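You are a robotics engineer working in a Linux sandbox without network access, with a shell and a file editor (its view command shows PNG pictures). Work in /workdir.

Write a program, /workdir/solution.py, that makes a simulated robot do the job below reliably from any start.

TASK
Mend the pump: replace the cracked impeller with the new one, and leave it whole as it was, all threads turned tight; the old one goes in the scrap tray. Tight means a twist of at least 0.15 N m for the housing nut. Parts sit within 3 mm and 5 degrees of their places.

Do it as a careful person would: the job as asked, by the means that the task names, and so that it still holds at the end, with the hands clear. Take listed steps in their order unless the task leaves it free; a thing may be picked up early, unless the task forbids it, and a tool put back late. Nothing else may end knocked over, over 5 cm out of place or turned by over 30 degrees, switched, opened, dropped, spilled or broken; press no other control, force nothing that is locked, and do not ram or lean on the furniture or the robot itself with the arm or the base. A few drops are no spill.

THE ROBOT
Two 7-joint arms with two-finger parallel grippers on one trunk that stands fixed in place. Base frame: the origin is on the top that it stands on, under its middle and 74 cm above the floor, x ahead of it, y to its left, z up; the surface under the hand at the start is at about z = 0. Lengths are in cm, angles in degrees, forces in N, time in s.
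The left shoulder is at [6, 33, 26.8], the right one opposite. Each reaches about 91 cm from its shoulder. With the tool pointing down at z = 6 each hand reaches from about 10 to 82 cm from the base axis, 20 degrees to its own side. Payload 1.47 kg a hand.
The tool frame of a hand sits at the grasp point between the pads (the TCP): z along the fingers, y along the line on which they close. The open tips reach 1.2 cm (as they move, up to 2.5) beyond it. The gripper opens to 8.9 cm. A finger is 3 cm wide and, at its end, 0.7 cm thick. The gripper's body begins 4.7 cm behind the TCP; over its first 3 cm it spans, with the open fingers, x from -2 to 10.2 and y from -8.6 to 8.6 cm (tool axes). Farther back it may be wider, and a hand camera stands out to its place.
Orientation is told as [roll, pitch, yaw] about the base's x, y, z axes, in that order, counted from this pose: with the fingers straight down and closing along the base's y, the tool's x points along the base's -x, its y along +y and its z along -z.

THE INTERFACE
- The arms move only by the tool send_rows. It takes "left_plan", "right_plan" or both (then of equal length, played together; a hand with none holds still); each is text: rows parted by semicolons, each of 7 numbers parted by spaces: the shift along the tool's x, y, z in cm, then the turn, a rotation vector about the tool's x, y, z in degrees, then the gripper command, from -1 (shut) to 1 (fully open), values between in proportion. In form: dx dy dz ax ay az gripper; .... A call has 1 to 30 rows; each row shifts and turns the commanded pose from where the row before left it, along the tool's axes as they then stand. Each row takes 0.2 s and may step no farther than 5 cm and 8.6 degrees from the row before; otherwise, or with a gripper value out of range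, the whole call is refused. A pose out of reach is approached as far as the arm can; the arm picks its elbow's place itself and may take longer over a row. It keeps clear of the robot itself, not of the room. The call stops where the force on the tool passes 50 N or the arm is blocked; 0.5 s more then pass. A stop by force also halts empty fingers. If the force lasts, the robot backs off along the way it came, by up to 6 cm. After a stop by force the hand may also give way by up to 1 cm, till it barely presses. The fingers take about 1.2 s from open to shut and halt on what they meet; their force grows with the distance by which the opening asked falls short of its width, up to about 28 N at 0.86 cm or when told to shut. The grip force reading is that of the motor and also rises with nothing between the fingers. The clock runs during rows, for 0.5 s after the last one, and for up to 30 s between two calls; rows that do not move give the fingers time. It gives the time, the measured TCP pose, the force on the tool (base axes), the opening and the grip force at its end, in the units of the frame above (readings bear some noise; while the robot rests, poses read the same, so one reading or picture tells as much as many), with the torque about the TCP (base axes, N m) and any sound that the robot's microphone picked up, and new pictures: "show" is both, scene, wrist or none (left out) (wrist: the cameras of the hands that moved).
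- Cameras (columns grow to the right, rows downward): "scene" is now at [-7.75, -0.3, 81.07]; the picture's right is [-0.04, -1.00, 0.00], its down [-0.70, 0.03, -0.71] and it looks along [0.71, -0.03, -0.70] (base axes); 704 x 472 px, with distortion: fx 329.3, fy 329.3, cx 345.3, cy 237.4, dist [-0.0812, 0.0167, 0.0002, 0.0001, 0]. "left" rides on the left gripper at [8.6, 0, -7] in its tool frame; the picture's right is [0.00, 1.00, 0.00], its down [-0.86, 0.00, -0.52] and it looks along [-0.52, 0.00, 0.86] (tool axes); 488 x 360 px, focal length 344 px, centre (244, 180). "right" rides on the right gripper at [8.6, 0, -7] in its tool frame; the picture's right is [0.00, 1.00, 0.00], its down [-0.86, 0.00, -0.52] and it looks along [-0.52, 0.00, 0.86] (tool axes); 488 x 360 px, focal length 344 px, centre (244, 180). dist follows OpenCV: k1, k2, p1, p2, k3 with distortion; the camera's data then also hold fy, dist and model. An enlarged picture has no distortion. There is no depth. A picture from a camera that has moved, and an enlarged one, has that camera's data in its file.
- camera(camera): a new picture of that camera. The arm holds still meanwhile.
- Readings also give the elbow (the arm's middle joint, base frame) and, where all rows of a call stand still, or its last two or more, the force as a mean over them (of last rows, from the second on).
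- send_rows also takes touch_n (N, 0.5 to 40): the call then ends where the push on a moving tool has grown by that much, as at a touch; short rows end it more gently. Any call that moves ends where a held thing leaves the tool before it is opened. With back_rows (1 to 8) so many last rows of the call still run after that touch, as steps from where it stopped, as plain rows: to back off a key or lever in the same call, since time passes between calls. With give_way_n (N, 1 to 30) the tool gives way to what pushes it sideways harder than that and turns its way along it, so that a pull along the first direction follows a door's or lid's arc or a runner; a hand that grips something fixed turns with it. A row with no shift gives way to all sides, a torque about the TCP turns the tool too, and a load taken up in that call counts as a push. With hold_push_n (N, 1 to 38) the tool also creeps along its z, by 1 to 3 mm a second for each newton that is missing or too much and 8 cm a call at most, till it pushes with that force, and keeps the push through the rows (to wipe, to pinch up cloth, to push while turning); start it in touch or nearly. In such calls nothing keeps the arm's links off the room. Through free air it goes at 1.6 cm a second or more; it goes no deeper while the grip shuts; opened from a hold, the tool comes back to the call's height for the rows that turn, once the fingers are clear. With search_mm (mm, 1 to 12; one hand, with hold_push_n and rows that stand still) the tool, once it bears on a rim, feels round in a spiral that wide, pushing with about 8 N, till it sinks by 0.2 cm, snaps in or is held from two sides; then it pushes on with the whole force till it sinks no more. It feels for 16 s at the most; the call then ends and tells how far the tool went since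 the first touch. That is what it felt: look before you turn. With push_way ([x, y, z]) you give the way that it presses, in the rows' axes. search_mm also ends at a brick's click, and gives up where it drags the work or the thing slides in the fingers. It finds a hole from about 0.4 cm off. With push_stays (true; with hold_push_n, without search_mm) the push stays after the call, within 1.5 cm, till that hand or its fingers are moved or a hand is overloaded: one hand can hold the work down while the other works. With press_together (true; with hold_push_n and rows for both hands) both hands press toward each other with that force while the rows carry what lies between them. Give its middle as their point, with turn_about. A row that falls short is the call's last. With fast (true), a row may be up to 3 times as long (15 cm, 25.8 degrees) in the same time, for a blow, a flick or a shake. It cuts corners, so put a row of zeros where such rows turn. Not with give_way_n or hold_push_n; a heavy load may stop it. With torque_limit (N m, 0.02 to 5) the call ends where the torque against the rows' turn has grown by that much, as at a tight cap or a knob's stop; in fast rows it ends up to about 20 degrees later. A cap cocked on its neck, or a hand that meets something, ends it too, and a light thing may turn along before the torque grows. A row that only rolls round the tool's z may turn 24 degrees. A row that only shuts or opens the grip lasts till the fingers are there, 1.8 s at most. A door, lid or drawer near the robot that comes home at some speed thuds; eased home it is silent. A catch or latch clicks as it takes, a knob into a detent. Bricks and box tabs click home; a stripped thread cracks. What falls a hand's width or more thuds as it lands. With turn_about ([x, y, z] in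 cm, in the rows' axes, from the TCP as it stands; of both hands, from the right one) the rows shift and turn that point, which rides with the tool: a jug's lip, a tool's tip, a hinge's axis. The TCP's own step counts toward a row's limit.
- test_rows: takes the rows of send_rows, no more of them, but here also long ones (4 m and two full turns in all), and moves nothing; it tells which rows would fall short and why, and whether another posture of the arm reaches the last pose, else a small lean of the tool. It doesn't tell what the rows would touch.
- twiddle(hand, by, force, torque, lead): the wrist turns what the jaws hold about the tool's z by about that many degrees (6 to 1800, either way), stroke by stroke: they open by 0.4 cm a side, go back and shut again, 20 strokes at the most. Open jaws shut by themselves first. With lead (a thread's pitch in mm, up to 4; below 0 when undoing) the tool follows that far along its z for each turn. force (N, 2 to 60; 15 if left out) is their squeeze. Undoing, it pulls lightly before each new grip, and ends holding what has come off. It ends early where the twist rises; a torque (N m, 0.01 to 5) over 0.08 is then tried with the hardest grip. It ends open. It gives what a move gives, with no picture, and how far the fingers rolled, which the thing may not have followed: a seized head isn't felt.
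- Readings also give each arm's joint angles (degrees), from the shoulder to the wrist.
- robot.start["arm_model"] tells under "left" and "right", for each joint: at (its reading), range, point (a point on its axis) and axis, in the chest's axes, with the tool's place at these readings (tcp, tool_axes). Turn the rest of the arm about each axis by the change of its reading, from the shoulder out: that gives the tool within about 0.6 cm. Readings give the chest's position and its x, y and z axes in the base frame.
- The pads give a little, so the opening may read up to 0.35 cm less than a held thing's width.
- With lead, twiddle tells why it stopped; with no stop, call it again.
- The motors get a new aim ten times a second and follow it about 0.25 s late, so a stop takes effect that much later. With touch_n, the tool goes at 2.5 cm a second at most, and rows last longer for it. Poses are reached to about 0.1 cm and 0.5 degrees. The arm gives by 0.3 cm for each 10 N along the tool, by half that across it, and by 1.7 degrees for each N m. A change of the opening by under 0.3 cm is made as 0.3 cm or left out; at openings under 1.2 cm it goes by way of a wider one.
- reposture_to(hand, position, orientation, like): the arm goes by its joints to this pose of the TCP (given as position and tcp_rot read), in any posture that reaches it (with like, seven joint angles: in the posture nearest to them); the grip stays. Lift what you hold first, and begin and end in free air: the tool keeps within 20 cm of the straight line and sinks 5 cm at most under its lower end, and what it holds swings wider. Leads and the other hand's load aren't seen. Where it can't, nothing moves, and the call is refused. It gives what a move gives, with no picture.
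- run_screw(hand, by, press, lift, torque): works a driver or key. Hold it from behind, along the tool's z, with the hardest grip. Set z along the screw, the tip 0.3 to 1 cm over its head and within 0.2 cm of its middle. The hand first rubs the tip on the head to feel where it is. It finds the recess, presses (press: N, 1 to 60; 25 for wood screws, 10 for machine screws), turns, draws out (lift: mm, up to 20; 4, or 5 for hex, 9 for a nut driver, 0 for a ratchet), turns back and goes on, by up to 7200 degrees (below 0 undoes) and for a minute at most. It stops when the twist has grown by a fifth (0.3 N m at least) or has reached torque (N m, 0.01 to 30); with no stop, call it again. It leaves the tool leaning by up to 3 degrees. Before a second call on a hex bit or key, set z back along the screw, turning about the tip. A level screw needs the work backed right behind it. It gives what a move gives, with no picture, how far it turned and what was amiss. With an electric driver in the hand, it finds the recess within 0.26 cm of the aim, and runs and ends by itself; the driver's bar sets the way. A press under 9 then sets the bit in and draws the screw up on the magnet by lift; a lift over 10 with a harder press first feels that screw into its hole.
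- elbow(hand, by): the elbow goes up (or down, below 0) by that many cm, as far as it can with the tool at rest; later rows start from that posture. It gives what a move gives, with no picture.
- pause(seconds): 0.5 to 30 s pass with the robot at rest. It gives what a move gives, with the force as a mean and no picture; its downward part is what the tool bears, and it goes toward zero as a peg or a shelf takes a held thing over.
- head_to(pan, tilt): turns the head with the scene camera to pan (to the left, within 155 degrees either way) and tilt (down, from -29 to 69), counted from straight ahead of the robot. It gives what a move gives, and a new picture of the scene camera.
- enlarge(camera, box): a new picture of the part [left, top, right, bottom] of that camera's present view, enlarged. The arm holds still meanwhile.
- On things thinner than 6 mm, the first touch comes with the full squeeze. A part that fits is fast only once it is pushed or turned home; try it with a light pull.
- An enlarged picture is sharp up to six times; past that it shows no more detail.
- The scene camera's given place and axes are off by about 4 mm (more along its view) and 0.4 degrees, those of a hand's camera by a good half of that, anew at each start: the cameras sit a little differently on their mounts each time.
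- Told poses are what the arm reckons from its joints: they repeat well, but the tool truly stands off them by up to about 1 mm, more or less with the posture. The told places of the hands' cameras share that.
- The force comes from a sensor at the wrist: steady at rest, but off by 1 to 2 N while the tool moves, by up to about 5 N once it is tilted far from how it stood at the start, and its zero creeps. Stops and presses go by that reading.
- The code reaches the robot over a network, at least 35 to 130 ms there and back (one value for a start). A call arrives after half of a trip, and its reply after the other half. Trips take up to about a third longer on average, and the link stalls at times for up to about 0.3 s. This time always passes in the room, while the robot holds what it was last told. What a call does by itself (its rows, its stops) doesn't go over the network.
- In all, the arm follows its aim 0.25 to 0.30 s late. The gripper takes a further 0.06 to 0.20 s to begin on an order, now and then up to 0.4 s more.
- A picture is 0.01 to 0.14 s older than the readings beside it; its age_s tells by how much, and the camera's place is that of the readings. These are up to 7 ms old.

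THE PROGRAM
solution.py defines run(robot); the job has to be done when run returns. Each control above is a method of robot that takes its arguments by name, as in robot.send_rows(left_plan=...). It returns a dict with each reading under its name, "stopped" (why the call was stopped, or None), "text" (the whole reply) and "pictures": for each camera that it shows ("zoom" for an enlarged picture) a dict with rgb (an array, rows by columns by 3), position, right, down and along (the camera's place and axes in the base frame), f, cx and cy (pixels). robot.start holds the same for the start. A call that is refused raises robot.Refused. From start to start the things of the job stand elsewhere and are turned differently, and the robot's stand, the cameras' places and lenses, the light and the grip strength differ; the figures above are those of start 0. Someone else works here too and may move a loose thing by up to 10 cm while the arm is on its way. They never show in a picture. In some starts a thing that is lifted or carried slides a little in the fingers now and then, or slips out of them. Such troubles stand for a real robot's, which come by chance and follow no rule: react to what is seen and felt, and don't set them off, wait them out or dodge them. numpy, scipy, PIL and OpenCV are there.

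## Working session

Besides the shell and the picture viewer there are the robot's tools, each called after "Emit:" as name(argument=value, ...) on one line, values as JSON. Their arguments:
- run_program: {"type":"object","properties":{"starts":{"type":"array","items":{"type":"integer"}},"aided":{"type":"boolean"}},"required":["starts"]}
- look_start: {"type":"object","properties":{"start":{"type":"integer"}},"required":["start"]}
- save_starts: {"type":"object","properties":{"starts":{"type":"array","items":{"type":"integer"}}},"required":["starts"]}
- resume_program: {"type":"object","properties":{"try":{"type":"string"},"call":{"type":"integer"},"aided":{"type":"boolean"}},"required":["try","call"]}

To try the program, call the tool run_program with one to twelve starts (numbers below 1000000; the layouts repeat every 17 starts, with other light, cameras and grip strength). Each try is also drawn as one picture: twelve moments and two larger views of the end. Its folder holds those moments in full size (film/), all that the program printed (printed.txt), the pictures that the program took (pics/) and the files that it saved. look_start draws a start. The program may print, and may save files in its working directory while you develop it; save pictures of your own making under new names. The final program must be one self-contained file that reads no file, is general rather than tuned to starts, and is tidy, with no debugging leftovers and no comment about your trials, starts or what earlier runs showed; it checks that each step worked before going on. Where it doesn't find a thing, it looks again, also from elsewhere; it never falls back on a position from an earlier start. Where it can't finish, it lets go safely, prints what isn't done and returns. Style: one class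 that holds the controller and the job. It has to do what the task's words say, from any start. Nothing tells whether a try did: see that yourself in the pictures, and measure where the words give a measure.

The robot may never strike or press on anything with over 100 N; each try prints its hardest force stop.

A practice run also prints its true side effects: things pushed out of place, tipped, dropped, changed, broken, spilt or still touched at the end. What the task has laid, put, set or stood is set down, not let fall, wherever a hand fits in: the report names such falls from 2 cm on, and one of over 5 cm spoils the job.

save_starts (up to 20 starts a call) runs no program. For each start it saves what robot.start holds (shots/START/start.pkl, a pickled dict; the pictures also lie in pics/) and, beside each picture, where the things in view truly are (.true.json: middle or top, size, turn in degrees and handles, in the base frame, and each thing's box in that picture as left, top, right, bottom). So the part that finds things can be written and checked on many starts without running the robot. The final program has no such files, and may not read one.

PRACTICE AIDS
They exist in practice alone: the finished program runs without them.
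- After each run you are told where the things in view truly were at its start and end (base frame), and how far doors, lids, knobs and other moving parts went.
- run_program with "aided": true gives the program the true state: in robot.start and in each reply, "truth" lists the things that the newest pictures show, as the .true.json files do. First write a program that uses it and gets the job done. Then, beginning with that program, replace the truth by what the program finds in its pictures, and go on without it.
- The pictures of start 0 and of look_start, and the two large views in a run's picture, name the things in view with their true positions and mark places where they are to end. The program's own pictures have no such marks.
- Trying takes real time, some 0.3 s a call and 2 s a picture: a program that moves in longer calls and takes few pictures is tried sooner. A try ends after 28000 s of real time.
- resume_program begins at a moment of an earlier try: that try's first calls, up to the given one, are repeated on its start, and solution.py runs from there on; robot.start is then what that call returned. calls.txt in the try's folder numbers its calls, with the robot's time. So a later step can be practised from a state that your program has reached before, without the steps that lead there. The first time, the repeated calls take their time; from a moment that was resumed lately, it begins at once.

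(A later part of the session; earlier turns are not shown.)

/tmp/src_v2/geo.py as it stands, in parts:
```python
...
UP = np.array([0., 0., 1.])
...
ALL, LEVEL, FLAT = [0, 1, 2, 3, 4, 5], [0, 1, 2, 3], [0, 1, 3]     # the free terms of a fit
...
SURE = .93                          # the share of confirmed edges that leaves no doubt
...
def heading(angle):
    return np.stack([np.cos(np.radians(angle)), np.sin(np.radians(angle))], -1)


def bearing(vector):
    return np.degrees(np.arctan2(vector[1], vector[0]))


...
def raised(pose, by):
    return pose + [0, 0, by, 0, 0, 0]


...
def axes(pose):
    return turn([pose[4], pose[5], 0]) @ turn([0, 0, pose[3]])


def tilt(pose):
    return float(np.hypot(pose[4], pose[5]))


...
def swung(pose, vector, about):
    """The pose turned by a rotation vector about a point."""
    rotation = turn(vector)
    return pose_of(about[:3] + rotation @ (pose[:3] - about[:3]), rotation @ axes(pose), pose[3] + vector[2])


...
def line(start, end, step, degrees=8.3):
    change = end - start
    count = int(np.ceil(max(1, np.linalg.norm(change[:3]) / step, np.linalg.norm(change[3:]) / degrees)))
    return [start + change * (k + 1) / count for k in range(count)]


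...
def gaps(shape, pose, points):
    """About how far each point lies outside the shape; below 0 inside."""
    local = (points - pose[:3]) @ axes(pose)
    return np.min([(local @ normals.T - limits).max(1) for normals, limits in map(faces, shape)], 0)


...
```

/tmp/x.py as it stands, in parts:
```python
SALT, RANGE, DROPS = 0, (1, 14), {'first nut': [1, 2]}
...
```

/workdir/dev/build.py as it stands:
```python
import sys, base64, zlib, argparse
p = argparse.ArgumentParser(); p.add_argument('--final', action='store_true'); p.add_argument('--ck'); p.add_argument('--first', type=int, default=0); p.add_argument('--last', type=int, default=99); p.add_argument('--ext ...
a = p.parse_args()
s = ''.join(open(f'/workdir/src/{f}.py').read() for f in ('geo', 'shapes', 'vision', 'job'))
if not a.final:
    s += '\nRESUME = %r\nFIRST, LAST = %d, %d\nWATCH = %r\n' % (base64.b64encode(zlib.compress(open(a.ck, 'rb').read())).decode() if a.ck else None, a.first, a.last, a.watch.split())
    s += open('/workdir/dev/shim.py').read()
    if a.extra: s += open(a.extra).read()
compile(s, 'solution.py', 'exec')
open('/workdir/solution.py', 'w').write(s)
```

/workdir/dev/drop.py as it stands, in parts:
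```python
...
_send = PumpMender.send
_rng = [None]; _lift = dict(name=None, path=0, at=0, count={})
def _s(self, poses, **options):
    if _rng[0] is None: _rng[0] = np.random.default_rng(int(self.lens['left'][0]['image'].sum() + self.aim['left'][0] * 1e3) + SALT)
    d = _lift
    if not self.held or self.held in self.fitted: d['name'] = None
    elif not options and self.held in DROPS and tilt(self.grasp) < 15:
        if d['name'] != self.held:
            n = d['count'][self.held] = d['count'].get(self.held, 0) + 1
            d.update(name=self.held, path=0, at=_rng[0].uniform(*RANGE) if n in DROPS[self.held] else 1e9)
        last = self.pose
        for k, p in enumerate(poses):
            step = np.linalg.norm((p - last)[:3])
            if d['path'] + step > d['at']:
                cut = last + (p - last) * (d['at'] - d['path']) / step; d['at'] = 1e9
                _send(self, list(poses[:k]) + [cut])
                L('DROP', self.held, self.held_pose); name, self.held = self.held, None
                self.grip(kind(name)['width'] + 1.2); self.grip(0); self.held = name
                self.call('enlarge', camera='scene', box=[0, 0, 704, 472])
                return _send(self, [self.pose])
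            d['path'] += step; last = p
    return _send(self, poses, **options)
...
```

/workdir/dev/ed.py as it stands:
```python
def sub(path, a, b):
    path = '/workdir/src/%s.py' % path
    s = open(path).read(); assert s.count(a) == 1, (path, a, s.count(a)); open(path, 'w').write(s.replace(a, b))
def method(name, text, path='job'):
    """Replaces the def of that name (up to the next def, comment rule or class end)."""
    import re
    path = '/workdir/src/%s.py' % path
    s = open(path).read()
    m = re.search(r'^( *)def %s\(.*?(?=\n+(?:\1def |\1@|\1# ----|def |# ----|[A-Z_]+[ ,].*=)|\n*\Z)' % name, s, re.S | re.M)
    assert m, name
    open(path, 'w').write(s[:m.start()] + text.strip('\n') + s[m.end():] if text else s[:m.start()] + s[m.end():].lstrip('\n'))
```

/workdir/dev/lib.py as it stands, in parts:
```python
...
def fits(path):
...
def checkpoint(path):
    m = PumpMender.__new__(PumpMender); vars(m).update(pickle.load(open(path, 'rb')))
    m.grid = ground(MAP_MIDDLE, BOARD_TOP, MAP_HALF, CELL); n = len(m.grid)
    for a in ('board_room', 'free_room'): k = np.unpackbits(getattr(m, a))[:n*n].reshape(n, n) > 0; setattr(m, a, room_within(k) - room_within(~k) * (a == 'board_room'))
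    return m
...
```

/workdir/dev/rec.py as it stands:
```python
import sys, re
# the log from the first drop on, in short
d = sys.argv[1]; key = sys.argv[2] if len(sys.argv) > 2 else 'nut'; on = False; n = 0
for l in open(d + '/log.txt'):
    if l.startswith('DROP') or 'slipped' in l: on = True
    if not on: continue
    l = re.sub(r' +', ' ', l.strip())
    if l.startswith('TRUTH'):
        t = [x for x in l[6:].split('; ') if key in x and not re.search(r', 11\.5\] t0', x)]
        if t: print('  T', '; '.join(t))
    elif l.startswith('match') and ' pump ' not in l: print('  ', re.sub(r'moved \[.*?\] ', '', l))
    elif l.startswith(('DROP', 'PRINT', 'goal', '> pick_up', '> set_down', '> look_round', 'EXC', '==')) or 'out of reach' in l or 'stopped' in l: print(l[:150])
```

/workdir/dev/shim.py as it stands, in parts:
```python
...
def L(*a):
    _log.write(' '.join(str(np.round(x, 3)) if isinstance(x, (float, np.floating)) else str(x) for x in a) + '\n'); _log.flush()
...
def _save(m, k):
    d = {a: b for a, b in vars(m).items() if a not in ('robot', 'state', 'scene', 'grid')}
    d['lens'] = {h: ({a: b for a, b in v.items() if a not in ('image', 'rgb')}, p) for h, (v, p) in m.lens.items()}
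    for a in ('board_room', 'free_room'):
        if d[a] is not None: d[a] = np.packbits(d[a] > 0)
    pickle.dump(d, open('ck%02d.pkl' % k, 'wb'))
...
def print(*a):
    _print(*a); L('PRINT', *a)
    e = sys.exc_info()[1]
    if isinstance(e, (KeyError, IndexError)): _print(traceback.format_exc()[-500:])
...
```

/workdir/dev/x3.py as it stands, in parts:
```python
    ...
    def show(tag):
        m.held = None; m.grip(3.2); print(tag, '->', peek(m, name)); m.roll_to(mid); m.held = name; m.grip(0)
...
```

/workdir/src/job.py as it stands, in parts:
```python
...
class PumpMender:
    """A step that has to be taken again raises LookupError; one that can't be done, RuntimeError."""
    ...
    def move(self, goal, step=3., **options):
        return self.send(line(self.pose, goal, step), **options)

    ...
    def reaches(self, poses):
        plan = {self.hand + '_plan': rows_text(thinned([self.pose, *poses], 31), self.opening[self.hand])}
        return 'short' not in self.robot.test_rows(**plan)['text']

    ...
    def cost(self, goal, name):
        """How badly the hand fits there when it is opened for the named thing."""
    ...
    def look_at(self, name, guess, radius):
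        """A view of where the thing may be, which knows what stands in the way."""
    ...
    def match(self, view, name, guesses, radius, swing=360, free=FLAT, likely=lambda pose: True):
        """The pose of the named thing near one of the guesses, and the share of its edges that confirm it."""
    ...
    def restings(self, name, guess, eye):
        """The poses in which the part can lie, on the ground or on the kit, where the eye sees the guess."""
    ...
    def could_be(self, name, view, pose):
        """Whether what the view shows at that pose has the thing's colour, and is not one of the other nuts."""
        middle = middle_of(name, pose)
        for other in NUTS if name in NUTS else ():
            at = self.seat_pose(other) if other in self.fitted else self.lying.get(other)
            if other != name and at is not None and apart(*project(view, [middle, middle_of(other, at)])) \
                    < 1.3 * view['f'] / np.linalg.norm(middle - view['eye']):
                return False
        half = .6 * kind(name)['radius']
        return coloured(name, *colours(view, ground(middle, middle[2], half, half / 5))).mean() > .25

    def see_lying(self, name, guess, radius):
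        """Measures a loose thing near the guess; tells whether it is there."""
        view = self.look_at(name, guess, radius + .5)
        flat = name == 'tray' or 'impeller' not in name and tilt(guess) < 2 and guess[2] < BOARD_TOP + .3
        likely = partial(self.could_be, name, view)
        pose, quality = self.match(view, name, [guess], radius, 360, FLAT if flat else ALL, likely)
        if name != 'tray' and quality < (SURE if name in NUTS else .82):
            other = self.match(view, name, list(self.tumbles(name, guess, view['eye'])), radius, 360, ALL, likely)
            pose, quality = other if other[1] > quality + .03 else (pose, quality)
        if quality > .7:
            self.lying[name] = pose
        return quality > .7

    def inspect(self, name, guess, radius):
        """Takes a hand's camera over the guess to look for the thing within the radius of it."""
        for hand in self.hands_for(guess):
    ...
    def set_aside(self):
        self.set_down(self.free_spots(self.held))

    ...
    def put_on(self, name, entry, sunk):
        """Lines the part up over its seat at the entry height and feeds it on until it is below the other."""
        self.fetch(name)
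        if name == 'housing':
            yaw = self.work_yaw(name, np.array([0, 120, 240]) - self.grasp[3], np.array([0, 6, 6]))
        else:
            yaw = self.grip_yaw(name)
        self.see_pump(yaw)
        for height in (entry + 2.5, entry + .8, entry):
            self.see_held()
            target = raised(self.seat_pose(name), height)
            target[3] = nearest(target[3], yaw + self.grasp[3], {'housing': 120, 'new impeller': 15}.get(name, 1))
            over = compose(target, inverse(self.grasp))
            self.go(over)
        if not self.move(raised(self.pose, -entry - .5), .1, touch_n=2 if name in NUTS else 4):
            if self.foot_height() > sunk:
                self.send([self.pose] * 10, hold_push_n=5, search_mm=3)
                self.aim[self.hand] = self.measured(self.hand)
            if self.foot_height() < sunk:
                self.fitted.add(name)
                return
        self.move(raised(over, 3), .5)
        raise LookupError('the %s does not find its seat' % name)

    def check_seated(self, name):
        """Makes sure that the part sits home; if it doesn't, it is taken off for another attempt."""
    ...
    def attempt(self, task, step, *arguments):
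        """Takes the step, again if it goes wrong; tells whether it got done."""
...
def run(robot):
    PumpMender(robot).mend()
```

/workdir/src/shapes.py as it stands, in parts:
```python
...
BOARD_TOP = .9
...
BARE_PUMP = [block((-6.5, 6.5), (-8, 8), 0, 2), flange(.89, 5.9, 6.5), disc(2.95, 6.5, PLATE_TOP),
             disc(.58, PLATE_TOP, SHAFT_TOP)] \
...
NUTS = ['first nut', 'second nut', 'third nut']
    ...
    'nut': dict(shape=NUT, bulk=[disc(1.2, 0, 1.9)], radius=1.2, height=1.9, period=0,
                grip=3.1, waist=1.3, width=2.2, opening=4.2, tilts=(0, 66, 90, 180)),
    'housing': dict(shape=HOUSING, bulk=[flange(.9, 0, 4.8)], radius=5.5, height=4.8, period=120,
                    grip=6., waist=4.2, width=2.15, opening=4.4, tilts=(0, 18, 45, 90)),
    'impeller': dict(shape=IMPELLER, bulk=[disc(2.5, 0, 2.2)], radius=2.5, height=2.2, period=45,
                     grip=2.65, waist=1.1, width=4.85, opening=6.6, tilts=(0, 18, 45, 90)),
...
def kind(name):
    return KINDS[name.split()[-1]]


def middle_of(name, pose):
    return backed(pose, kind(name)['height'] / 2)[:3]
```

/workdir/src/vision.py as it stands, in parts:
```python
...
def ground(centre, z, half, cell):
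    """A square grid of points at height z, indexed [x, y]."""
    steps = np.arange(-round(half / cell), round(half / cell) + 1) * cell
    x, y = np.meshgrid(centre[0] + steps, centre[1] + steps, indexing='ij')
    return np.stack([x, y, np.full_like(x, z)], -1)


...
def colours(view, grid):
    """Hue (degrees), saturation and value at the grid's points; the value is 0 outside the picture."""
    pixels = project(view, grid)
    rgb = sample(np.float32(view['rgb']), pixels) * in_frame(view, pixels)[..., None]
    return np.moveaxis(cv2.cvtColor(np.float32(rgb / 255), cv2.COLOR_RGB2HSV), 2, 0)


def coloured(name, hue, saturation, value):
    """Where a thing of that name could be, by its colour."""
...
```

```bash
cd /workdir && python3 - <<'E'
exec(open('dev/ed.py').read())
sub('shapes', "(0, 66, 90, 180)", "(0, 64, 90, 180)")
method('see_lying', '''
    def see_lying(self, name, guess, radius):
        """Measures a loose thing near the guess; tells whether it is there."""
        view = self.look_at(name, guess, radius + .5)
        free = FLAT if name in (*NUTS, 'tray') else ALL     # a nut's knurls would confirm almost any lean
        stands = name == 'housing' and tilt(guess) < 2 and guess[2] < BOARD_TOP + .3
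        likely = partial(self.could_be, name, view)
        pose, quality = self.match(view, name, [guess], radius, 360, FLAT if stands else free, likely)
        if name != 'tray' and quality < (SURE if name in NUTS else .82):
            other = self.match(view, name, list(self.restings(name, guess, view['eye'])), radius, 360, free, likely)
            pose, quality = other if other[1] > quality + .02 else (pose, quality)
        if quality > .75:
            self.lying[name] = pose
        return quality > .75
''')
E
cat > /tmp/d.py <<'E'
exec(open('dev/lib.py').read())
import glob
def replay(run, key, lo=0, hi=9999, show=lambda *a: True):
    m=checkpoint(sorted(glob.glob('runs/%s/ck*.pkl'%run))[-1]); seen=set()
    log=[]
    om=PumpMender.match
    def mm(self,*a,**k):
        r=om(self,*a,**k); log.append((len(a[2]),r[1])); return r
    m.match=mm.__get__(m)
    for d in fits('runs/'+run):
        if key not in d['name'] or not lo<=d['n']<=hi or d['held']==d['name'] or d['radius'] in (.6,.8): continue
        v=d['view']; k=tuple(np.round(v['eye'],1))+(round(v['f']),)
        if k in seen: continue
        seen.add(k); m.lying=dict(d['lying']); m.fitted=set(d['fitted']); m.look_at=lambda *a: v; log.clear()
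        t=time.time(); ok=m.see_lying(d['name'],d['guess'],d['radius']); p=m.lying.get(d['name'])
        if show(ok,p,log): print(run[-3:],d['n'],'r%.1f'%d['radius'],ok,*(['mid',middle_of(d['name'],p).round(2),'t%.0f dir %.0f'%(tilt(p),bearing(axes(p)[:,2]))] if ok else []),['n%d q%.2f'%x for x in log],'%.1fs'%(time.time()-t))
if __name__=='__main__':
    replay('027_start126','nut',12); replay('027_start123','nut',12); replay('027_start124','nut',12)
E
python3 /tmp/d.py
```

```text
126 12 r3.0 True mid [38.61 -3.92  2.02] t64 dir 61 ['n1 q0.73', 'n34 q0.98'] 0.4s
126 14 r1.0 True mid [38.64 -3.95  2.03] t64 dir 60 ['n1 q0.83', 'n34 q0.99'] 0.3s
126 16 r3.0 True mid [38.62 -3.93  2.03] t64 dir 60 ['n1 q0.91', 'n34 q0.96'] 0.4s
126 18 r1.0 True mid [38.6  -3.89  2.03] t64 dir 60 ['n1 q0.88', 'n68 q0.99'] 0.6s
126 20 r3.0 True mid [38.7  -3.87  2.  ] t90 dir 57 ['n1 q0.77', 'n34 q0.96'] 0.4s
126 22 r1.0 True mid [39.04 -4.06  1.58] t15 dir 161 ['n1 q0.95'] 0.0s
126 24 r3.0 True mid [38.72 -3.87  2.  ] t90 dir 57 ['n1 q0.80', 'n34 q0.97'] 0.4s
126 32 r3.0 True mid [38.74 -3.9   2.  ] t90 dir 56 ['n1 q0.76', 'n34 q0.96'] 0.4s
126 34 r1.0 True mid [38.72 -3.9   2.  ] t90 dir 57 ['n1 q0.89', 'n34 q1.00'] 0.3s
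126 36 r3.0 True mid [38.71 -3.89  2.  ] t90 dir 58 ['n1 q0.74', 'n68 q0.97'] 0.8s
126 38 r3.0 True mid [38.74 -3.91  2.  ] t90 dir 57 ['n1 q0.71', 'n34 q0.97'] 0.4s
123 12 r3.0 True mid [55.59 -3.39  1.85] t0 dir 0 ['n1 q0.77', 'n68 q0.77'] 1.0s
123 20 r3.0 True mid [53.36  1.11 10.3 ] t90 dir -2 ['n1 q0.00', 'n170 q0.82'] 2.1s
123 22 r1.0 False ['n1 q0.00', 'n102 q0.00'] 0.8s
123 24 r3.0 False ['n1 q0.00', 'n170 q0.58'] 2.1s
123 26 r3.0 True mid [56.8   2.31  4.  ] t90 dir -90 ['n1 q0.00', 'n102 q0.81'] 1.4s
123 28 r1.0 False ['n1 q0.62', 'n34 q0.00'] 0.3s
123 30 r3.0 False ['n1 q0.00', 'n68 q0.66'] 1.0s
123 32 r3.0 False ['n1 q0.59', 'n68 q0.74'] 0.9s
123 34 r2.6 False ['n1 q0.31', 'n170 q0.64'] 2.2s
123 36 r2.6 False ['n1 q0.42', 'n34 q0.54'] 0.7s
123 38 r2.6 False ['n1 q0.50', 'n34 q0.60'] 0.5s
123 40 r2.6 False ['n1 q0.00', 'n34 q0.00'] 0.4s
123 44 r2.6 False ['n1 q0.00', 'n34 q0.00'] 0.4s
123 46 r2.6 False ['n1 q0.52', 'n34 q0.71'] 0.7s
123 48 r3.0 True mid [86.3  10.86  2.  ] t90 dir -90 ['n1 q0.50', 'n34 q0.82'] 0.7s
124 12 r3.0 True mid [43.38  0.97  1.85] t0 dir 0 ['n1 q0.95'] 0.0s
124 13 r1.0 True mid [43.39  0.91  1.85] t0 dir 0 ['n1 q0.97'] 0.0s
124 14 r3.0 True mid [43.45  0.9   1.85] t0 dir 0 ['n1 q0.96'] 0.0s
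124 15 r1.0 True mid [43.42  0.94  1.85] t0 dir 0 ['n1 q0.96'] 0.0s
124 17 r3.0 True mid [44.    1.06  1.87] t0 dir 0 ['n1 q0.91', 'n34 q0.94'] 0.4s
124 25 r3.0 True mid [43.98  0.32  0.82] t20 dir 88 ['n1 q1.00'] 0.0s
124 26 r1.0 True mid [44.05  1.2   2.  ] t90 dir -116 ['n1 q0.00', 'n34 q0.77'] 0.4s
124 30 r3.0 True mid [43.93  1.03  1.83] t0 dir -179 ['n1 q0.97'] 0.0s
124 31 r1.0 True mid [43.95  1.05  1.83] t0 dir -177 ['n1 q0.98'] 0.0s
```

```bash
cd /workdir && cat > /tmp/e.py <<'E'
exec(open('/tmp/d.py').read().split("if __name__")[0])
for key in ('nut','housing','impeller'):
  allq=[]
  for run in sorted(glob.glob('runs/026_*'))+sorted(glob.glob('runs/020_*')):
    Q=[]
    try: replay(run[5:],key,show=lambda ok,p,log: Q.append((round(max(x[1] for x in log),2),round(tilt(p)) if ok else -1)) and False)
    except KeyError as e: continue
    allq.append('%s:%s'%(run[-3:].strip('rt'),' '.join('%.2f/%d'%x for x in sorted(Q)[:2])))
  print(key,' | '.join(allq))
E
python3 /tmp/e.py
```

```text
nut 108: | 3: | 9:
housing 108: | 3:
impeller 108: | 3: | 9:
```

```bash
cd /workdir && for key in nut housing impeller; do echo "-- $key"; for d in runs/026_* runs/020_*; do grep -h "match .*$key r [13] " $d/log.txt | sed 's/.* q \([0-9.]*\) .*/\1/' | sort | head -2 | tr '\n' ' '; echo -n "| "; done; echo; done
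```

```text
-- nut
0.94 0.95 | 0.97 0.98 | 0.95 0.95 | 0.86 0.86 | 0.95 0.97 | 0.90 0.90 | 0.96 0.97 | | 0.93 0.93 | 0.95 0.97 | 0.89 0.94 | 0.95 0.96 | 0.95 0.95 | 0.18 0.24 | | | 
-- housing
0.84 0.95 | 0.90 0.94 | 0.92 0.93 | 0.87 0.89 | 0.88 0.96 | 0.90 0.93 | 0.83 0.95 | | 0.92 0.93 | 0.92 0.94 | 0.92 0.93 | 0.88 0.91 | 0.91 0.95 | 0.87 0.97 | | 0.22 0.25 | 
-- impeller
0.98 0.99 | 0.95 1.00 | 0.99 1.00 | 0.98 0.98 | 0.99 1.00 | 0.51 0.89 | 0.98 0.99 | | 0.99 1.00 | 0.98 1.00 | 0.99 1.00 | 0.98 1.00 | 0.98 0.98 | 1.00 | | | 
```

```bash
cd /workdir && head -3 /tmp/x.py; tail -12 /tmp/x.py; python3 - <<'E'
exec(open('dev/ed.py').read())
method('see_lying', '''
    def see_lying(self, name, guess, radius):
        """Measures a loose thing near the guess; tells whether it is there."""
        view = self.look_at(name, guess, radius + .5)
        free = FLAT if name in (*NUTS, 'tray') else ALL     # a nut's knurls would confirm almost any lean
        stands = name == 'housing' and tilt(guess) < 2 and guess[2] < BOARD_TOP + .3
        likely = partial(self.could_be, name, view)
        pose, quality = self.match(view, name, [guess], radius, 360, FLAT if stands else free, likely)
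        if name != 'tray' and quality < (SURE if name in NUTS else .82):
            other = self.match(view, name, list(self.restings(name, guess, view['eye'])), radius, 360, free, likely)
            pose, quality = other if other[1] > quality + .02 else (pose, quality)
        found = quality > (.85 if name in NUTS and np.linalg.norm((pose - guess)[:3]) > .5 else .72)
        if found:
            self.lying[name] = pose
        return found
''')
sub('job', '''        half = .6 * kind(name)['radius']
        return coloured(name, *colours(view, ground(middle, middle[2], half, half / 5))).mean() > .25
''', '''        half = .6 * kind(name)['radius']
        return gaps(BARE_PUMP[:1], self.lying['pump'], middle[None])[0] > 0 \\
            and coloured(name, *colours(view, ground(middle, middle[2], half, half / 5))).mean() > .25
''')
sub('job', '"""Whether what the view shows at that pose has the thing\'s colour, and is not one of the other nuts."""', '"""Whether the view shows the thing\'s colour at that pose, apart from the other nuts and the pump\'s foot."""')
sub('job', '''        self.move(raised(over, 3), .5)
        raise LookupError('the %s does not find its seat' % name)''', '''        self.move(raised(over, 3), .5)
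        if self.veer:
            self.set_aside()
        raise LookupError('the %s does not find its seat' % name)''')
s=open('dev/drop.py').read()
s=s.replace("_send(self, list(poses[:k]) + [cut])\n", "_send(self, list(poses[:k]) + [cut])\n                if cut[2] > 12 and LEAN:\n                    for _ in range(5):\n                        g = swung(cut, [*(_rng[0].uniform(*LEAN) * heading(_rng[0].uniform(0, 360))), 0], cut)\n                        if self.cost(g, self.held) < 8 and self.reaches(line(cut, g, 3)): _send(self, line(cut, g, 3)); break\n")
open('dev/drop.py','w').write(s)
E
```

```text
SALT, RANGE, DROPS = 0, (1, 14), {'first nut': [1, 2]}
# practice only: opens the fingers while carrying, to try the recovery
_send = PumpMender.send
                self.call('enlarge', camera='scene', box=[0, 0, 704, 472])
                return _send(self, [self.pose])
            d['path'] += step; last = p
    return _send(self, poses, **options)
PumpMender.send = _s
def DRIVE(m):
    steps = m.steps()
    for k in (0, 1):
        L('== step', k, steps[k][0], 'call', _n[0]); _save(m, k)
        if not m.attempt(*steps[k]): print('GAVE UP', k); return
    L('== step', 2, 'fetch', 'call', _n[0]); _save(m, 2)
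    print('fetched', m.attempt('fetch', m.fetch, 'first nut'))
```

```bash
cd /workdir && cat > dev/mkdrop.py <<'E'
import sys
# usage: mkdrop.py "SALT, RANGE, LEAN, DROPS" "python list of steps"
open('/tmp/x.py','w').write('SALT, RANGE, LEAN, DROPS = %s\n' % sys.argv[1] + open('/workdir/dev/drop.py').read() + ('''
def DRIVE(m):
    steps = m.steps()
    for k, step in enumerate(%s):
        L('== step', k, step[0], 'call', _n[0]); _save(m, k)
        if not m.attempt(*step): print('GAVE UP', k); return
''' % sys.argv[2] if len(sys.argv) > 2 else ''))
E
python3 dev/mkdrop.py "1, (8, 22), (30, 65), {'first nut': [1]}" "steps[:2] + [('fetch', m.fetch, 'first nut')]" && python3 dev/build.py --extra /tmp/x.py
```

```text
(no output)
```

Emit:
run_program(starts=[123,126,128,129,130,131,132,133], aided=true)

```text
start 123: the program ran to its end; ended at 197 s after 158 calls; force stops 0; side effects: seapump nut0 is still touched; picture: runs/029_start123/film.png
truly, at the start (base frame, cm): impeller middle [75.5, 13.1, 1.7], turned -140.0 degrees; pump housing middle [60.0, -2.2, 9.9], turned -180.0 degrees; housing nut middle [60.0, -5.6, 11.5], turned -180.0 degrees; housing nut middle [64.0, 1.3, 11.5], turned -180.0 degrees; housing nut middle [56.0, 1.3, 11.5], turned -180.0 degrees; scrap tray top [81.5, -9.0, 1.3], turned 180.0 degrees; striped t-shirt middle [47.0, -31.8, 3.9], its own corners (two of the hem, then the upper outer ends) [[46.5, -39.9, 0.6], [44.7, -32.3, 0.5], [56.8, -30.2, 0.5], [39.7, -37.9, 0.7]], the middle of its top edge [52.3, -22.8, 0.5], 17% lying open; white washing basket middle [48.0, -32.7, 4.5], turned 180.0 degrees; water pump body middle [60.0, -1.0, 6.4], turned 180.0 degrees; water pump kit board middle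 [60.0, -3.0, 0.5], turned 180.0 degrees
truly, at the end (base frame, cm): impeller middle [75.5, 13.1, 1.7], turned -140.0 degrees; pump housing middle [60.0, -2.2, 9.9], turned -180.0 degrees; housing nut middle [46.1, -1.0, 4.9], turned 84.0 degrees; housing nut middle [64.0, 1.3, 11.5], turned -180.0 degrees; housing nut middle [56.0, 1.3, 11.5], turned -180.0 degrees; scrap tray top [81.5, -9.0, 1.3], turned -180.0 degrees; water pump body middle [60.0, -1.0, 6.4], turned -180.0 degrees; water pump kit board middle [60.0, -3.0, 0.5], turned -180.0 degrees; striped t-shirt middle [47.1, -32.3, 3.9], its own corners (two of the hem, then the upper outer ends) [[46.5, -40.3, 0.6], [44.8, -32.7, 0.5], [56.9, -30.8, 0.5], [39.7, -38.2, 0.7]], the middle of its top edge [52.5, -23.3, 0.5], 17% lying open; white washing basket middle [48.0, -33.2, 4.5], turned 179.0 degrees; scrap tray middle [81.5, -9.0, 2.3], turned -180.0 degrees
To take off the first nut: the first nut slipped out of the fingers.
To take off the first nut: the first nut was missed by the fingers.
To take off the first nut: row 7 steps farther than a row can; nothing moved.
To take off the first nut: row 7 steps farther than a row can; nothing moved.
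To take off the first nut: row 7 steps farther than a row can; nothing moved.
end 197.0

start 126: the program ran to its end; ended at 178 s after 131 calls; force stops 0; side effects: seapump nut0 is still touched; picture: runs/029_start126/film.png
truly, at the start (base frame, cm): impeller middle [13.6, 6.1, 2.0], turned 27.0 degrees; pump housing middle [27.2, -5.0, 9.9], turned -90.0 degrees; housing nut middle [30.6, -5.0, 11.5], turned -90.0 degrees; housing nut middle [23.7, -1.0, 11.5], turned -90.0 degrees; housing nut middle [23.7, -9.0, 11.5], turned -90.0 degrees; scrap tray top [34.0, 16.5, 1.3], turned -90.0 degrees; water pump leaflet middle [54.8, 21.0, 13.3], turned -90.0 degrees; scrap tray middle [34.0, 16.5, 2.3], turned -90.0 degrees; water pump body middle [26.0, -5.0, 6.4], turned -90.0 degrees; water pump kit board middle [28.0, -5.0, 0.5], turned -90.0 degrees; striped t-shirt middle [56.9, -18.0, 3.9], its own corners (two of the hem, then the upper outer ends) [[64.9, -18.4, 0.6], [57.3, -20.3, 0.5], [55.2, -8.2, 0.5], [62.9, -25.3, 0.7]], the middle of its top edge [47.8, -12.7, 0.5], 17% lying open; white washing basket middle [57.7, -17.0, 4.5], turned -90.0 degrees
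truly, at the end (base frame, cm): impeller middle [13.6, 6.1, 2.0], turned 27.0 degrees; pump housing middle [27.2, -5.0, 9.9], turned -90.0 degrees; housing nut middle [38.0, -5.1, 4.9], turned -20.0 degrees; housing nut middle [23.7, -1.0, 11.5], turned -90.0 degrees; housing nut middle [23.7, -9.0, 11.5], turned -90.0 degrees; scrap tray top [34.0, 16.5, 1.3], turned -90.0 degrees; water pump kit board middle [28.0, -5.0, 0.5], turned -90.0 degrees; water pump body middle [26.0, -5.0, 6.4], turned -90.0 degrees; scrap tray middle [34.0, 16.5, 2.3], turned -90.0 degrees; striped t-shirt middle [56.9, -18.0, 3.9], its own corners (two of the hem, then the upper outer ends) [[64.9, -18.4, 0.6], [57.3, -20.3, 0.5], [55.2, -8.2, 0.5], [62.9, -25.3, 0.7]], the middle of its top edge [47.8, -12.7, 0.5], 17% lying open; white washing basket middle [57.7, -17.0, 4.5], turned -90.0 degrees; water pump leaflet middle [54.8, 21.0, 13.3], turned -90.0 degrees
To take off the first nut: the first nut slipped out of the fingers.
end 178.2

start 128: the program ran to its end; ended at 186 s after 135 calls; force stops 0; side effects: seapump nut0 is still touched; picture: runs/029_start128/film.png
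truly, at the start (base frame, cm): impeller middle [26.0, 14.8, 2.0], turned 132.0 degrees; pump housing middle [32.2, -5.0, 9.9], turned -90.0 degrees; housing nut middle [35.6, -5.0, 11.5], turned -90.0 degrees; housing nut middle [28.7, -1.0, 11.5], turned -90.0 degrees; housing nut middle [28.7, -9.0, 11.5], turned -90.0 degrees; scrap tray top [39.0, 16.5, 1.3], turned -90.0 degrees; water pump body middle [31.0, -5.0, 6.4], turned -90.0 degrees; water pump kit board middle [33.0, -5.0, 0.5], turned -90.0 degrees; scrap tray middle [39.0, 16.5, 2.3], turned -90.0 degrees; striped t-shirt middle [61.9, -18.0, 3.9], its own corners (two of the hem, then the upper outer ends) [[69.9, -18.4, 0.6], [62.3, -20.3, 0.5], [60.2, -8.2, 0.5], [67.9, -25.3, 0.7]], the middle of its top edge [52.8, -12.7, 0.5], 17% lying open; water pump leaflet middle [60.0, 21.1, 13.3], turned -91.0 degrees; white washing basket middle [62.7, -17.0, 4.5], turned -90.0 degrees
truly, at the end (base frame, cm): impeller middle [26.0, 14.8, 2.0], turned 132.0 degrees; pump housing middle [32.2, -5.0, 9.9], turned -90.0 degrees; housing nut middle [44.1, 0.9, 4.8], turned 166.0 degrees; housing nut middle [28.7, -1.0, 11.5], turned -90.0 degrees; housing nut middle [28.7, -9.0, 11.5], turned -90.0 degrees; scrap tray top [39.0, 16.5, 1.3], turned -90.0 degrees; water pump kit board middle [33.0, -5.0, 0.5], turned -90.0 degrees; water pump body middle [31.0, -5.0, 6.4], turned -90.0 degrees; scrap tray middle [39.0, 16.5, 2.3], turned -90.0 degrees; water pump leaflet middle [60.0, 21.1, 13.3], turned -91.0 degrees; striped t-shirt middle [61.9, -18.0, 3.9], its own corners (two of the hem, then the upper outer ends) [[69.9, -18.4, 0.6], [62.3, -20.3, 0.5], [60.2, -8.2, 0.5], [67.9, -25.3, 0.7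]], the middle of its top edge [52.8, -12.7, 0.5], 17% lying open; white washing basket middle [62.7, -17.0, 4.5], turned -90.0 degrees
To take off the first nut: the first nut slipped out of the fingers.
end 185.8

start 129: the program ran to its end; ended at 181 s after 128 calls; force stops 0; side effects: seapump nut0 is still touched; picture: runs/029_start129/film.png
truly, at the start (base frame, cm): impeller middle [16.1, -3.9, 1.6], turned 147.0 degrees; pump housing middle [32.2, -15.0, 9.9], turned -90.0 degrees; housing nut middle [35.6, -15.0, 11.5], turned -90.0 degrees; housing nut middle [28.7, -11.0, 11.5], turned -90.0 degrees; housing nut middle [28.7, -19.0, 11.5], turned -90.0 degrees; scrap tray top [35.4, 3.2, 1.3], turned -86.0 degrees; water pump leaflet middle [60.2, 15.3, 13.3], turned -91.0 degrees; scrap tray middle [35.4, 3.2, 2.3], turned -86.0 degrees; water pump body middle [31.0, -15.0, 6.4], turned -90.0 degrees; water pump kit board middle [33.0, -15.0, 0.5], turned -90.0 degrees; striped t-shirt middle [61.9, -28.0, 3.9], its own corners (two of the hem, then the upper outer ends) [[69.9, -28.4, 0.6], [62.3, -30.3, 0.5], [60.2, -18.2, 0.5], [67.9, -35.3, 0.7]], the middle of its top edge [52.8, -22.7, 0.5], 17% lying open; white washing basket middle [62.7, -27.0, 4.5], turned -90.0 degrees
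truly, at the end (base frame, cm): impeller middle [16.1, -3.9, 1.6], turned 147.0 degrees; pump housing middle [32.2, -15.0, 9.9], turned -90.0 degrees; housing nut middle [44.0, -15.0, 4.9], turned -119.0 degrees; housing nut middle [28.7, -11.0, 11.5], turned -90.0 degrees; housing nut middle [28.7, -19.0, 11.5], turned -90.0 degrees; scrap tray top [35.4, 3.2, 1.3], turned -86.0 degrees; water pump kit board middle [33.0, -15.0, 0.5], turned -90.0 degrees; water pump body middle [31.0, -15.0, 6.4], turned -90.0 degrees; scrap tray middle [35.4, 3.2, 2.3], turned -86.0 degrees; striped t-shirt middle [61.9, -28.0, 3.9], its own corners (two of the hem, then the upper outer ends) [[69.9, -28.4, 0.6], [62.3, -30.3, 0.5], [60.2, -18.2, 0.5], [67.9, -35.3, 0.7]], the middle of its top edge [52.8, -22.7, 0.5], 17% lying open; white washing basket middle [62.7, -27.0, 4.5], turned -90.0 degrees; water pump leaflet middle [60.2, 15.3, 13.3], turned -91.0 degrees
To take off the first nut: the first nut slipped out of the fingers.
end 180.6

start 130: the program ran to its end; ended at 291 s after 228 calls; force stops 2, the hardest at 119 N; side effects: seapump body is still touched; picture: runs/029_start130/film.png
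truly, at the start (base frame, cm): impeller middle [69.4, 13.9, 1.6], turned 109.0 degrees; pump housing middle [60.0, -2.2, 9.9], turned -180.0 degrees; housing nut middle [60.0, -5.6, 11.5], turned -180.0 degrees; housing nut middle [64.0, 1.3, 11.5], turned -180.0 degrees; housing nut middle [56.0, 1.3, 11.5], turned -180.0 degrees; scrap tray top [81.5, -9.0, 1.3], turned 180.0 degrees; striped t-shirt middle [47.0, -31.8, 3.9], its own corners (two of the hem, then the upper outer ends) [[46.5, -39.9, 0.6], [44.7, -32.3, 0.5], [56.8, -30.2, 0.5], [39.7, -37.9, 0.7]], the middle of its top edge [52.3, -22.8, 0.5], 17% lying open; water pump body middle [60.0, -1.0, 6.4], turned 180.0 degrees; white washing basket middle [48.0, -32.7, 4.5], turned 180.0 degrees; water pump kit board middle [60.0, -3.0, 0.5], turned 180.0 degrees
truly, at the end (base frame, cm): impeller middle [69.4, 14.0, 1.6], turned 109.0 degrees; pump housing middle [60.0, -2.1, 9.9], turned -180.0 degrees; housing nut middle [60.4, -10.2, 2.0], turned -83.0 degrees; housing nut middle [64.0, 1.3, 11.5], turned -180.0 degrees; housing nut middle [56.0, 1.3, 11.5], turned -180.0 degrees; scrap tray top [81.5, -9.0, 1.3], turned -180.0 degrees; water pump body middle [60.0, -1.0, 6.4], turned -180.0 degrees; water pump kit board middle [60.0, -3.0, 0.5], turned -180.0 degrees; scrap tray middle [81.5, -9.0, 2.3], turned -180.0 degrees; striped t-shirt middle [47.2, -32.0, 3.9], its own corners (two of the hem, then the upper outer ends) [[46.8, -40.1, 0.6], [44.9, -32.5, 0.5], [57.0, -30.3, 0.5], [39.8, -38.2, 0.7]], the middle of its top edge [52.4, -22.7, 0.6], 17% lying open; white washing basket middle [48.2, -32.9, 4.5], turned -179.0 degrees; water pump leaflet middle [88.0, -31.6, 13.3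], turned -178.0 degrees
To take off the first nut: the first nut slipped out of the fingers.
To take off the first nut: the right hand did not get through.
To take off the first nut: the first nut is not where it was seen.
To take off the first nut: the first nut is not where it was seen.
To take off the first nut: the right hand did not get through.
To take off the first nut: the first nut was missed by the fingers.
To take off the first nut: the first nut was missed by the fingers.
To take off the first nut: the first nut was missed by the fingers.
GAVE UP 1
end 290.8

start 131: the program ran to its end; ended at 225 s after 170 calls; force stops 0; side effects: seapump nut0 is still touched; picture: runs/029_start131/film.png
truly, at the start (base frame, cm): impeller middle [26.6, 11.8, 2.0], turned -128.0 degrees; pump housing middle [32.2, -5.0, 9.9], turned -90.0 degrees; housing nut middle [35.6, -5.0, 11.5], turned -90.0 degrees; housing nut middle [28.7, -1.0, 11.5], turned -90.0 degrees; housing nut middle [28.7, -9.0, 11.5], turned -90.0 degrees; scrap tray top [39.0, 16.5, 1.3], turned -90.0 degrees; water pump body middle [31.0, -5.0, 6.4], turned -90.0 degrees; scrap tray middle [39.0, 16.5, 2.3], turned -90.0 degrees; water pump kit board middle [33.0, -5.0, 0.5], turned -90.0 degrees; water pump leaflet middle [60.9, 22.0, 13.3], turned -92.0 degrees; striped t-shirt middle [61.8, -18.0, 3.9], its own corners (two of the hem, then the upper outer ends) [[69.9, -18.5, 0.6], [62.3, -20.3, 0.5], [60.2, -8.2, 0.5], [67.9, -25.3, 0.7]], the middle of its top edge [52.8, -12.7, 0.5], 17% lying open; white washing basket middle [62.7, -17.0, 4.5], turned -90.0 degrees
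truly, at the end (base frame, cm): impeller middle [26.6, 11.8, 2.0], turned -128.0 degrees; pump housing middle [32.2, -5.0, 9.9], turned -90.0 degrees; housing nut middle [41.8, -16.6, 4.9], turned -26.0 degrees; housing nut middle [28.7, -1.0, 11.5], turned -90.0 degrees; housing nut middle [28.7, -9.0, 11.5], turned -90.0 degrees; scrap tray top [39.0, 16.5, 1.3], turned -90.0 degrees; water pump kit board middle [33.0, -5.0, 0.5], turned -90.0 degrees; water pump body middle [31.0, -5.0, 6.4], turned -90.0 degrees; striped t-shirt middle [61.8, -18.0, 3.9], its own corners (two of the hem, then the upper outer ends) [[69.9, -18.5, 0.6], [62.3, -20.3, 0.5], [60.2, -8.2, 0.5], [67.9, -25.3, 0.7]], the middle of its top edge [52.8, -12.7, 0.5], 17% lying open; white washing basket middle [62.7, -17.0, 4.5], turned -90.0 degrees; scrap tray middle [39.0, 16.5, 2.3], turned -90.0 degrees; water pump leaflet middle [60.9, 22.0, 13.3], turned -92.0 degrees
To take off the first nut: the first nut slipped out of the fingers.
To fetch: the first nut is not where it was seen.
end 225.1

start 132: the program ran to its end; ended at 217 s after 190 calls; force stops 1, the hardest at 59 N; side effects: wash basket was pushed out of place; wash basket is still touched; picture: runs/029_start132/film.png
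truly, at the start (base frame, cm): impeller middle [12.7, 6.5, 1.1], turned -49.0 degrees; pump housing middle [32.2, -10.0, 9.9], turned -90.0 degrees; housing nut middle [35.6, -10.0, 11.5], turned -90.0 degrees; housing nut middle [28.7, -6.0, 11.5], turned -90.0 degrees; housing nut middle [28.7, -14.0, 11.5], turned -90.0 degrees; scrap tray top [39.0, 11.5, 1.3], turned -90.0 degrees; water pump body middle [31.0, -10.0, 6.4], turned -90.0 degrees; water pump kit board middle [33.0, -10.0, 0.5], turned -90.0 degrees; striped t-shirt middle [61.9, -23.0, 3.9], its own corners (two of the hem, then the upper outer ends) [[69.9, -23.4, 0.6], [62.3, -25.3, 0.5], [60.2, -13.2, 0.5], [67.9, -30.3, 0.7]], the middle of its top edge [52.8, -17.7, 0.5], 17% lying open; scrap tray middle [39.0, 11.5, 2.3], turned -90.0 degrees; white washing basket middle [62.7, -22.0, 4.5], turned -90.0 degrees; water pump leaflet middle [59.6, 23.7, 13.3], turned -90.0 degrees
truly, at the end (base frame, cm): impeller middle [12.7, 6.5, 1.1], turned -49.0 degrees; pump housing middle [32.2, -10.0, 9.9], turned -90.0 degrees; housing nut middle [50.7, -10.3, 1.0], turned 20.0 degrees; housing nut middle [28.7, -6.0, 11.5], turned -90.0 degrees; housing nut middle [28.7, -14.0, 11.5], turned -90.0 degrees; scrap tray top [39.0, 11.5, 1.3], turned -90.0 degrees; striped t-shirt middle [62.3, -2.1, 3.7], its own corners (two of the hem, then the upper outer ends) [[70.5, -3.1, 0.6], [62.8, -4.5, 0.5], [61.3, 7.7, 0.5], [68.0, -9.9, 0.7]], the middle of its top edge [53.6, 3.7, 0.5], 17% lying open; white washing basket middle [63.3, -1.2, 4.5], turned -93.0 degrees; water pump kit board middle [33.0, -10.0, 0.5], turned -90.0 degrees; water pump body middle [31.0, -10.0, 6.4], turned -90.0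 degrees; scrap tray middle [39.0, 11.5, 2.3], turned -90.0 degrees
To take off the first nut: the first nut slipped out of the fingers.
To take off the first nut: the left hand did not get through.
To take off the first nut: the first nut was missed by the fingers.
To take off the first nut: the first nut was missed by the fingers.
To take off the first nut: the first nut was missed by the fingers.
To take off the first nut: the first nut was missed by the fingers.
To take off the first nut: the first nut was missed by the fingers.
To take off the first nut: the first nut was missed by the fingers.
GAVE UP 1
end 217.3

start 133: the program ran to its end; ended at 815 s after 633 calls; force stops 0; side effects: seapump nut0 is still touched; picture: runs/029_start133/film.png
truly, at the start (base frame, cm): impeller middle [9.4, 0.4, 1.1], turned 82.0 degrees; pump housing middle [27.2, -10.0, 9.9], turned -90.0 degrees; housing nut middle [30.6, -10.0, 11.5], turned -90.0 degrees; housing nut middle [23.7, -6.0, 11.5], turned -90.0 degrees; housing nut middle [23.7, -14.0, 11.5], turned -90.0 degrees; scrap tray top [29.9, 8.5, 1.3], turned 57.0 degrees; scrap tray middle [29.9, 8.5, 2.3], turned 57.0 degrees; striped t-shirt middle [56.9, -23.0, 3.9], its own corners (two of the hem, then the upper outer ends) [[64.9, -23.4, 0.6], [57.3, -25.3, 0.5], [55.2, -13.2, 0.5], [62.9, -30.3, 0.7]], the middle of its top edge [47.8, -17.7, 0.5], 17% lying open; water pump body middle [26.0, -10.0, 6.4], turned -90.0 degrees; white washing basket middle [57.7, -22.0, 4.5], turned -90.0 degrees; water pump kit board middle [28.0, -10.0, 0.5], turned -90.0 degrees; water pump leaflet middle [55.5, 20.2, 13.3], turned -88.0 degrees
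truly, at the end (base frame, cm): impeller middle [9.4, 0.4, 1.1], turned 82.0 degrees; pump housing middle [27.1, -10.0, 9.9], turned -90.0 degrees; housing nut middle [38.1, -11.0, 4.8], turned 98.0 degrees; housing nut middle [23.7, -6.1, 11.5], turned -90.0 degrees; housing nut middle [23.7, -14.0, 11.5], turned -90.0 degrees; scrap tray top [29.9, 8.5, 1.3], turned 57.0 degrees; water pump kit board middle [28.0, -10.0, 0.5], turned -90.0 degrees; water pump body middle [26.0, -10.0, 6.4], turned -90.0 degrees; scrap tray middle [29.9, 8.5, 2.3], turned 57.0 degrees; striped t-shirt middle [57.2, -23.4, 3.9], its own corners (two of the hem, then the upper outer ends) [[65.2, -23.8, 0.6], [57.6, -25.6, 0.5], [55.4, -13.5, 0.5], [63.2, -30.6, 0.7]], the middle of its top edge [48.1, -18.1, 0.5], 17% lying open; white washing basket middle [58.0, -22.4, 4.5], turned -90.0 degrees; water pump leaflet middle [55.5, 20.2, 13.3], turned -88.0 degrees
To take off the first nut: the first nut slipped out of the fingers.
To fetch: the first nut does not come squarely into the hand.
To fetch: the first nut does not come squarely into the hand.
To fetch: the first nut does not come squarely into the hand.
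To fetch: the first nut was missed by the fingers.
To fetch: the first nut was missed by the fingers.
end 815.0
```

```bash
cd /workdir && for s in 130 132 ; do echo "=== $s"; python3 dev/rec.py runs/029_start$s | cut -c1-200 | head -32; done
```

```text
=== 130
DROP first nut [ 59.04 -11.23 17.41 -30.34 34.03 19.31]
  T housing nut [60.4, -10.2, 2.0] t90 y-83.0
PRINT To take off the first nut: the first nut slipped out of the fingers.
> pick_up first nut
goal [ 59.04 -11.24 15.9 -90. 0. 0. ] cost 0.0
   match 12 first nut r 3 [ 60.47 -10.68 0.9 -25.72 0. 0. ] q 0.48 0.0s n 1
   match 13 first nut r 3 [ 60.68 -9.85 2. -31.42 83.28 -34.12] q 0.70 1.3s n 68
> look_round first nut
   match 14 first nut r 2.6 [60.32 -9.71 0.9 -0.61 0. 0. ] q 0.73 0.0s n 1
   match 15 first nut r 2.6 [ 60.97 -10.21 4. 0.93 -88.19 -17.96] q 0.78 1.7s n 102
   match 16 first nut r 2.6 [ 38.03 -50.32 0. 0. 0. 0. ] q 0.00 0.0s n 1
   match 17 first nut r 2.6 [ 38.05 -50.28 0.02 0. 0. 0. ] q 0.00 0.3s n 34
   match 18 first nut r 2.6 [ 69.29 -24.21 0. 0.64 0. 0. ] q 0.47 0.0s n 1
   match 19 first nut r 2.6 [ 68.63 -22.22 0.71 1.47 63.98 1.64] q 0.59 0.7s n 34
   match 20 first nut r 2.6 [ 30.25 -12.12 0.9 0. 0. 0. ] q 0.00 0.0s n 1
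   match 21 first nut r 2.6 [ 30.27 -12.12 0.92 0. 0. 0. ] q 0.00 0.4s n 34
   match 22 first nut r 2.6 [ 32.47 -15.74 0.9 1.32 0. 0. ] q 0.33 0.1s n 1
   match 23 first nut r 2.6 [ 32.13 -16.34 1.61 -1.67 63.97 -1.87] q 0.44 0.8s n 34
   match 24 first nut r 2.6 [ 50.14 -16.75 0.9 0. 0. 0. ] q 0.00 0.0s n 1
   match 25 first nut r 2.6 [ 49.55 -15.43 2. -5.56 60.33 -66.79] q 0.36 0.7s n 34
   match 26 first nut r 2.6 [ 81.1 -16.26 0.9 0. 0. 0. ] q 0.00 0.0s n 1
   match 27 first nut r 2.6 [ 82.09 -14.34 2.01 -2.54 63.94 -2.84] q 0.65 1.1s n 68
   match 28 first nut r 2.6 [ 83.16 -22.67 0. 0.72 0. 0. ] q 0.41 0.0s n 1
   match 29 first nut r 2.6 [ 83.64 -21.91 1.1 8.32 51.35 -73.91] q 0.54 0.8s n 34
   match 30 first nut r 2.6 [ 36.86 -44.32 0. -3.12 0. 0. ] q 0.59 0.0s n 1
   match 31 first nut r 2.6 [ 36.29 -47.28 0.71 -6.43 -63.7 -6.22] q 0.86 0.8s n 34
goal [ 36.08 -45.22 2.92 -84.43 -29.86 -2.91] cost 20.95
116 send 160.1 r [35.68, -41.03, 10.3] [-0.5, -30.7, -84.5] F [-1.9, -0.4, 5.4] Tz -0.06 w 4.2 j7 -50.5 ['stopped in row 22 (right hand): the force on
PRINT To take off the first nut: the right hand did not get through.
> pick_up first nut
goal [ 32.77 -45.62 15.2 -330. -6.4 -13.57] cost 2.499
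   match 32 first nut r 3 [ 36.29 -47.28 0.71 -6.43 -63.7 -6.22] q 0.00 0.0s n 1
=== 132
DROP first nut [ 44.02 -11.03 7.84 270.15 -0.1 -0.1 ]
  T housing nut [50.7, -10.3, 1.0] t0 y20.0
PRINT To take off the first nut: the first nut slipped out of the fingers.
> pick_up first nut
goal [ 44.01 -11.03 15.9 240. 0. 0. ] cost 0.0
   match 12 first nut r 3 [ 46.64 -9.42 0.9 272.12 0. 0. ] q 0.39 0.1s n 1
   match 13 first nut r 3 [ 45.8 -11.35 2. 275.22 0.36 90. ] q 0.64 1.1s n 34
> look_round first nut
   match 14 first nut r 2.6 [ 50.79 -10.42 0. -1.89 0. 0. ] q 0.93 0.0s n 1
goal [ 50.79 -10.42 3.1 -1.89 0. 0. ] cost 1.5
106 send 158.6 l [50.85, -10.54, 11.44] [0.0, 0.0, -1.9] F [-2.0, 0.5, 3.4] Tz -0.03 w 4.19 j7 -122.4 ['stopped in row 12 (left hand): the force on th
PRINT To take off the first nut: the left hand did not get through.
> pick_up first nut
goal [ 50.79 -10.42 15. 0. 0. 0. ] cost 0.625
   match 15 first nut r 3 [ 50.74 -10.42 0. 2.93 0. 0. ] q 1.00 0.0s n 1
goal [ 50.74 -10.42 3.1 2.93 0. 0. ] cost 1.875
   match 16 first nut r 1 [ 50.69 -10.4 0. 2.46 0. 0. ] q 0.98 0.0s n 1
117 send 166.1 l [50.81, -10.7, 7.99] [-1.0, -0.7, 3.4] F [-1.0, 2.1, 2.8] Tz 0.04 w 4.46 j7 -116.2 {'touch_n': 6} ['stopped in row 1 (left hand): TOU
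PRINT To take off the first nut: the first nut was missed by the fingers.
> pick_up first nut
goal [ 50.69 -10.4 15. 0. 0. 0. ] cost 0.5
   match 17 first nut r 3 [ 50.65 -10.4 0. 2.39 0. 0. ] q 0.98 0.0s n 1
goal [ 50.65 -10.4 3.1 2.39 0. 0. ] cost 1.875
   match 18 first nut r 1 [ 50.72 -10.42 0. 4.57 0. 0. ] q 1.00 0.0s n 1
131 send 176.1 l [50.79, -10.77, 7.94] [-1.7, -0.8, 2.3] F [-0.7, -0.1, 3.1] Tz 0.04 w 4.39 j7 -117.4 {'touch_n': 6} ['stopped in row 1 (left hand): T
PRINT To take off the first nut: the first nut was missed by the fingers.
> pick_up first nut
goal [ 50.72 -10.42 15. 0. 0. 0. ] cost 0.5
   match 19 first nut r 3 [ 50.73 -10.43 0. 2.44 0. 0. ] q 1.00 0.0s n 1
goal [ 50.73 -10.43 3.1 2.44 0. 0. ] cost 1.875
   match 20 first nut r 1 [ 50.73 -10.4 0. 3.98 0. 0. ] q 1.00 0.0s n 1
145 send 185.8 l [50.75, -10.72, 8.0] [-1.3, -0.6, 2.6] F [-1.3, 1.2, 3.1] Tz 0.02 w 4.32 j7 -117.2 {'touch_n': 6} ['stopped in row 1 (left hand): TOU
```

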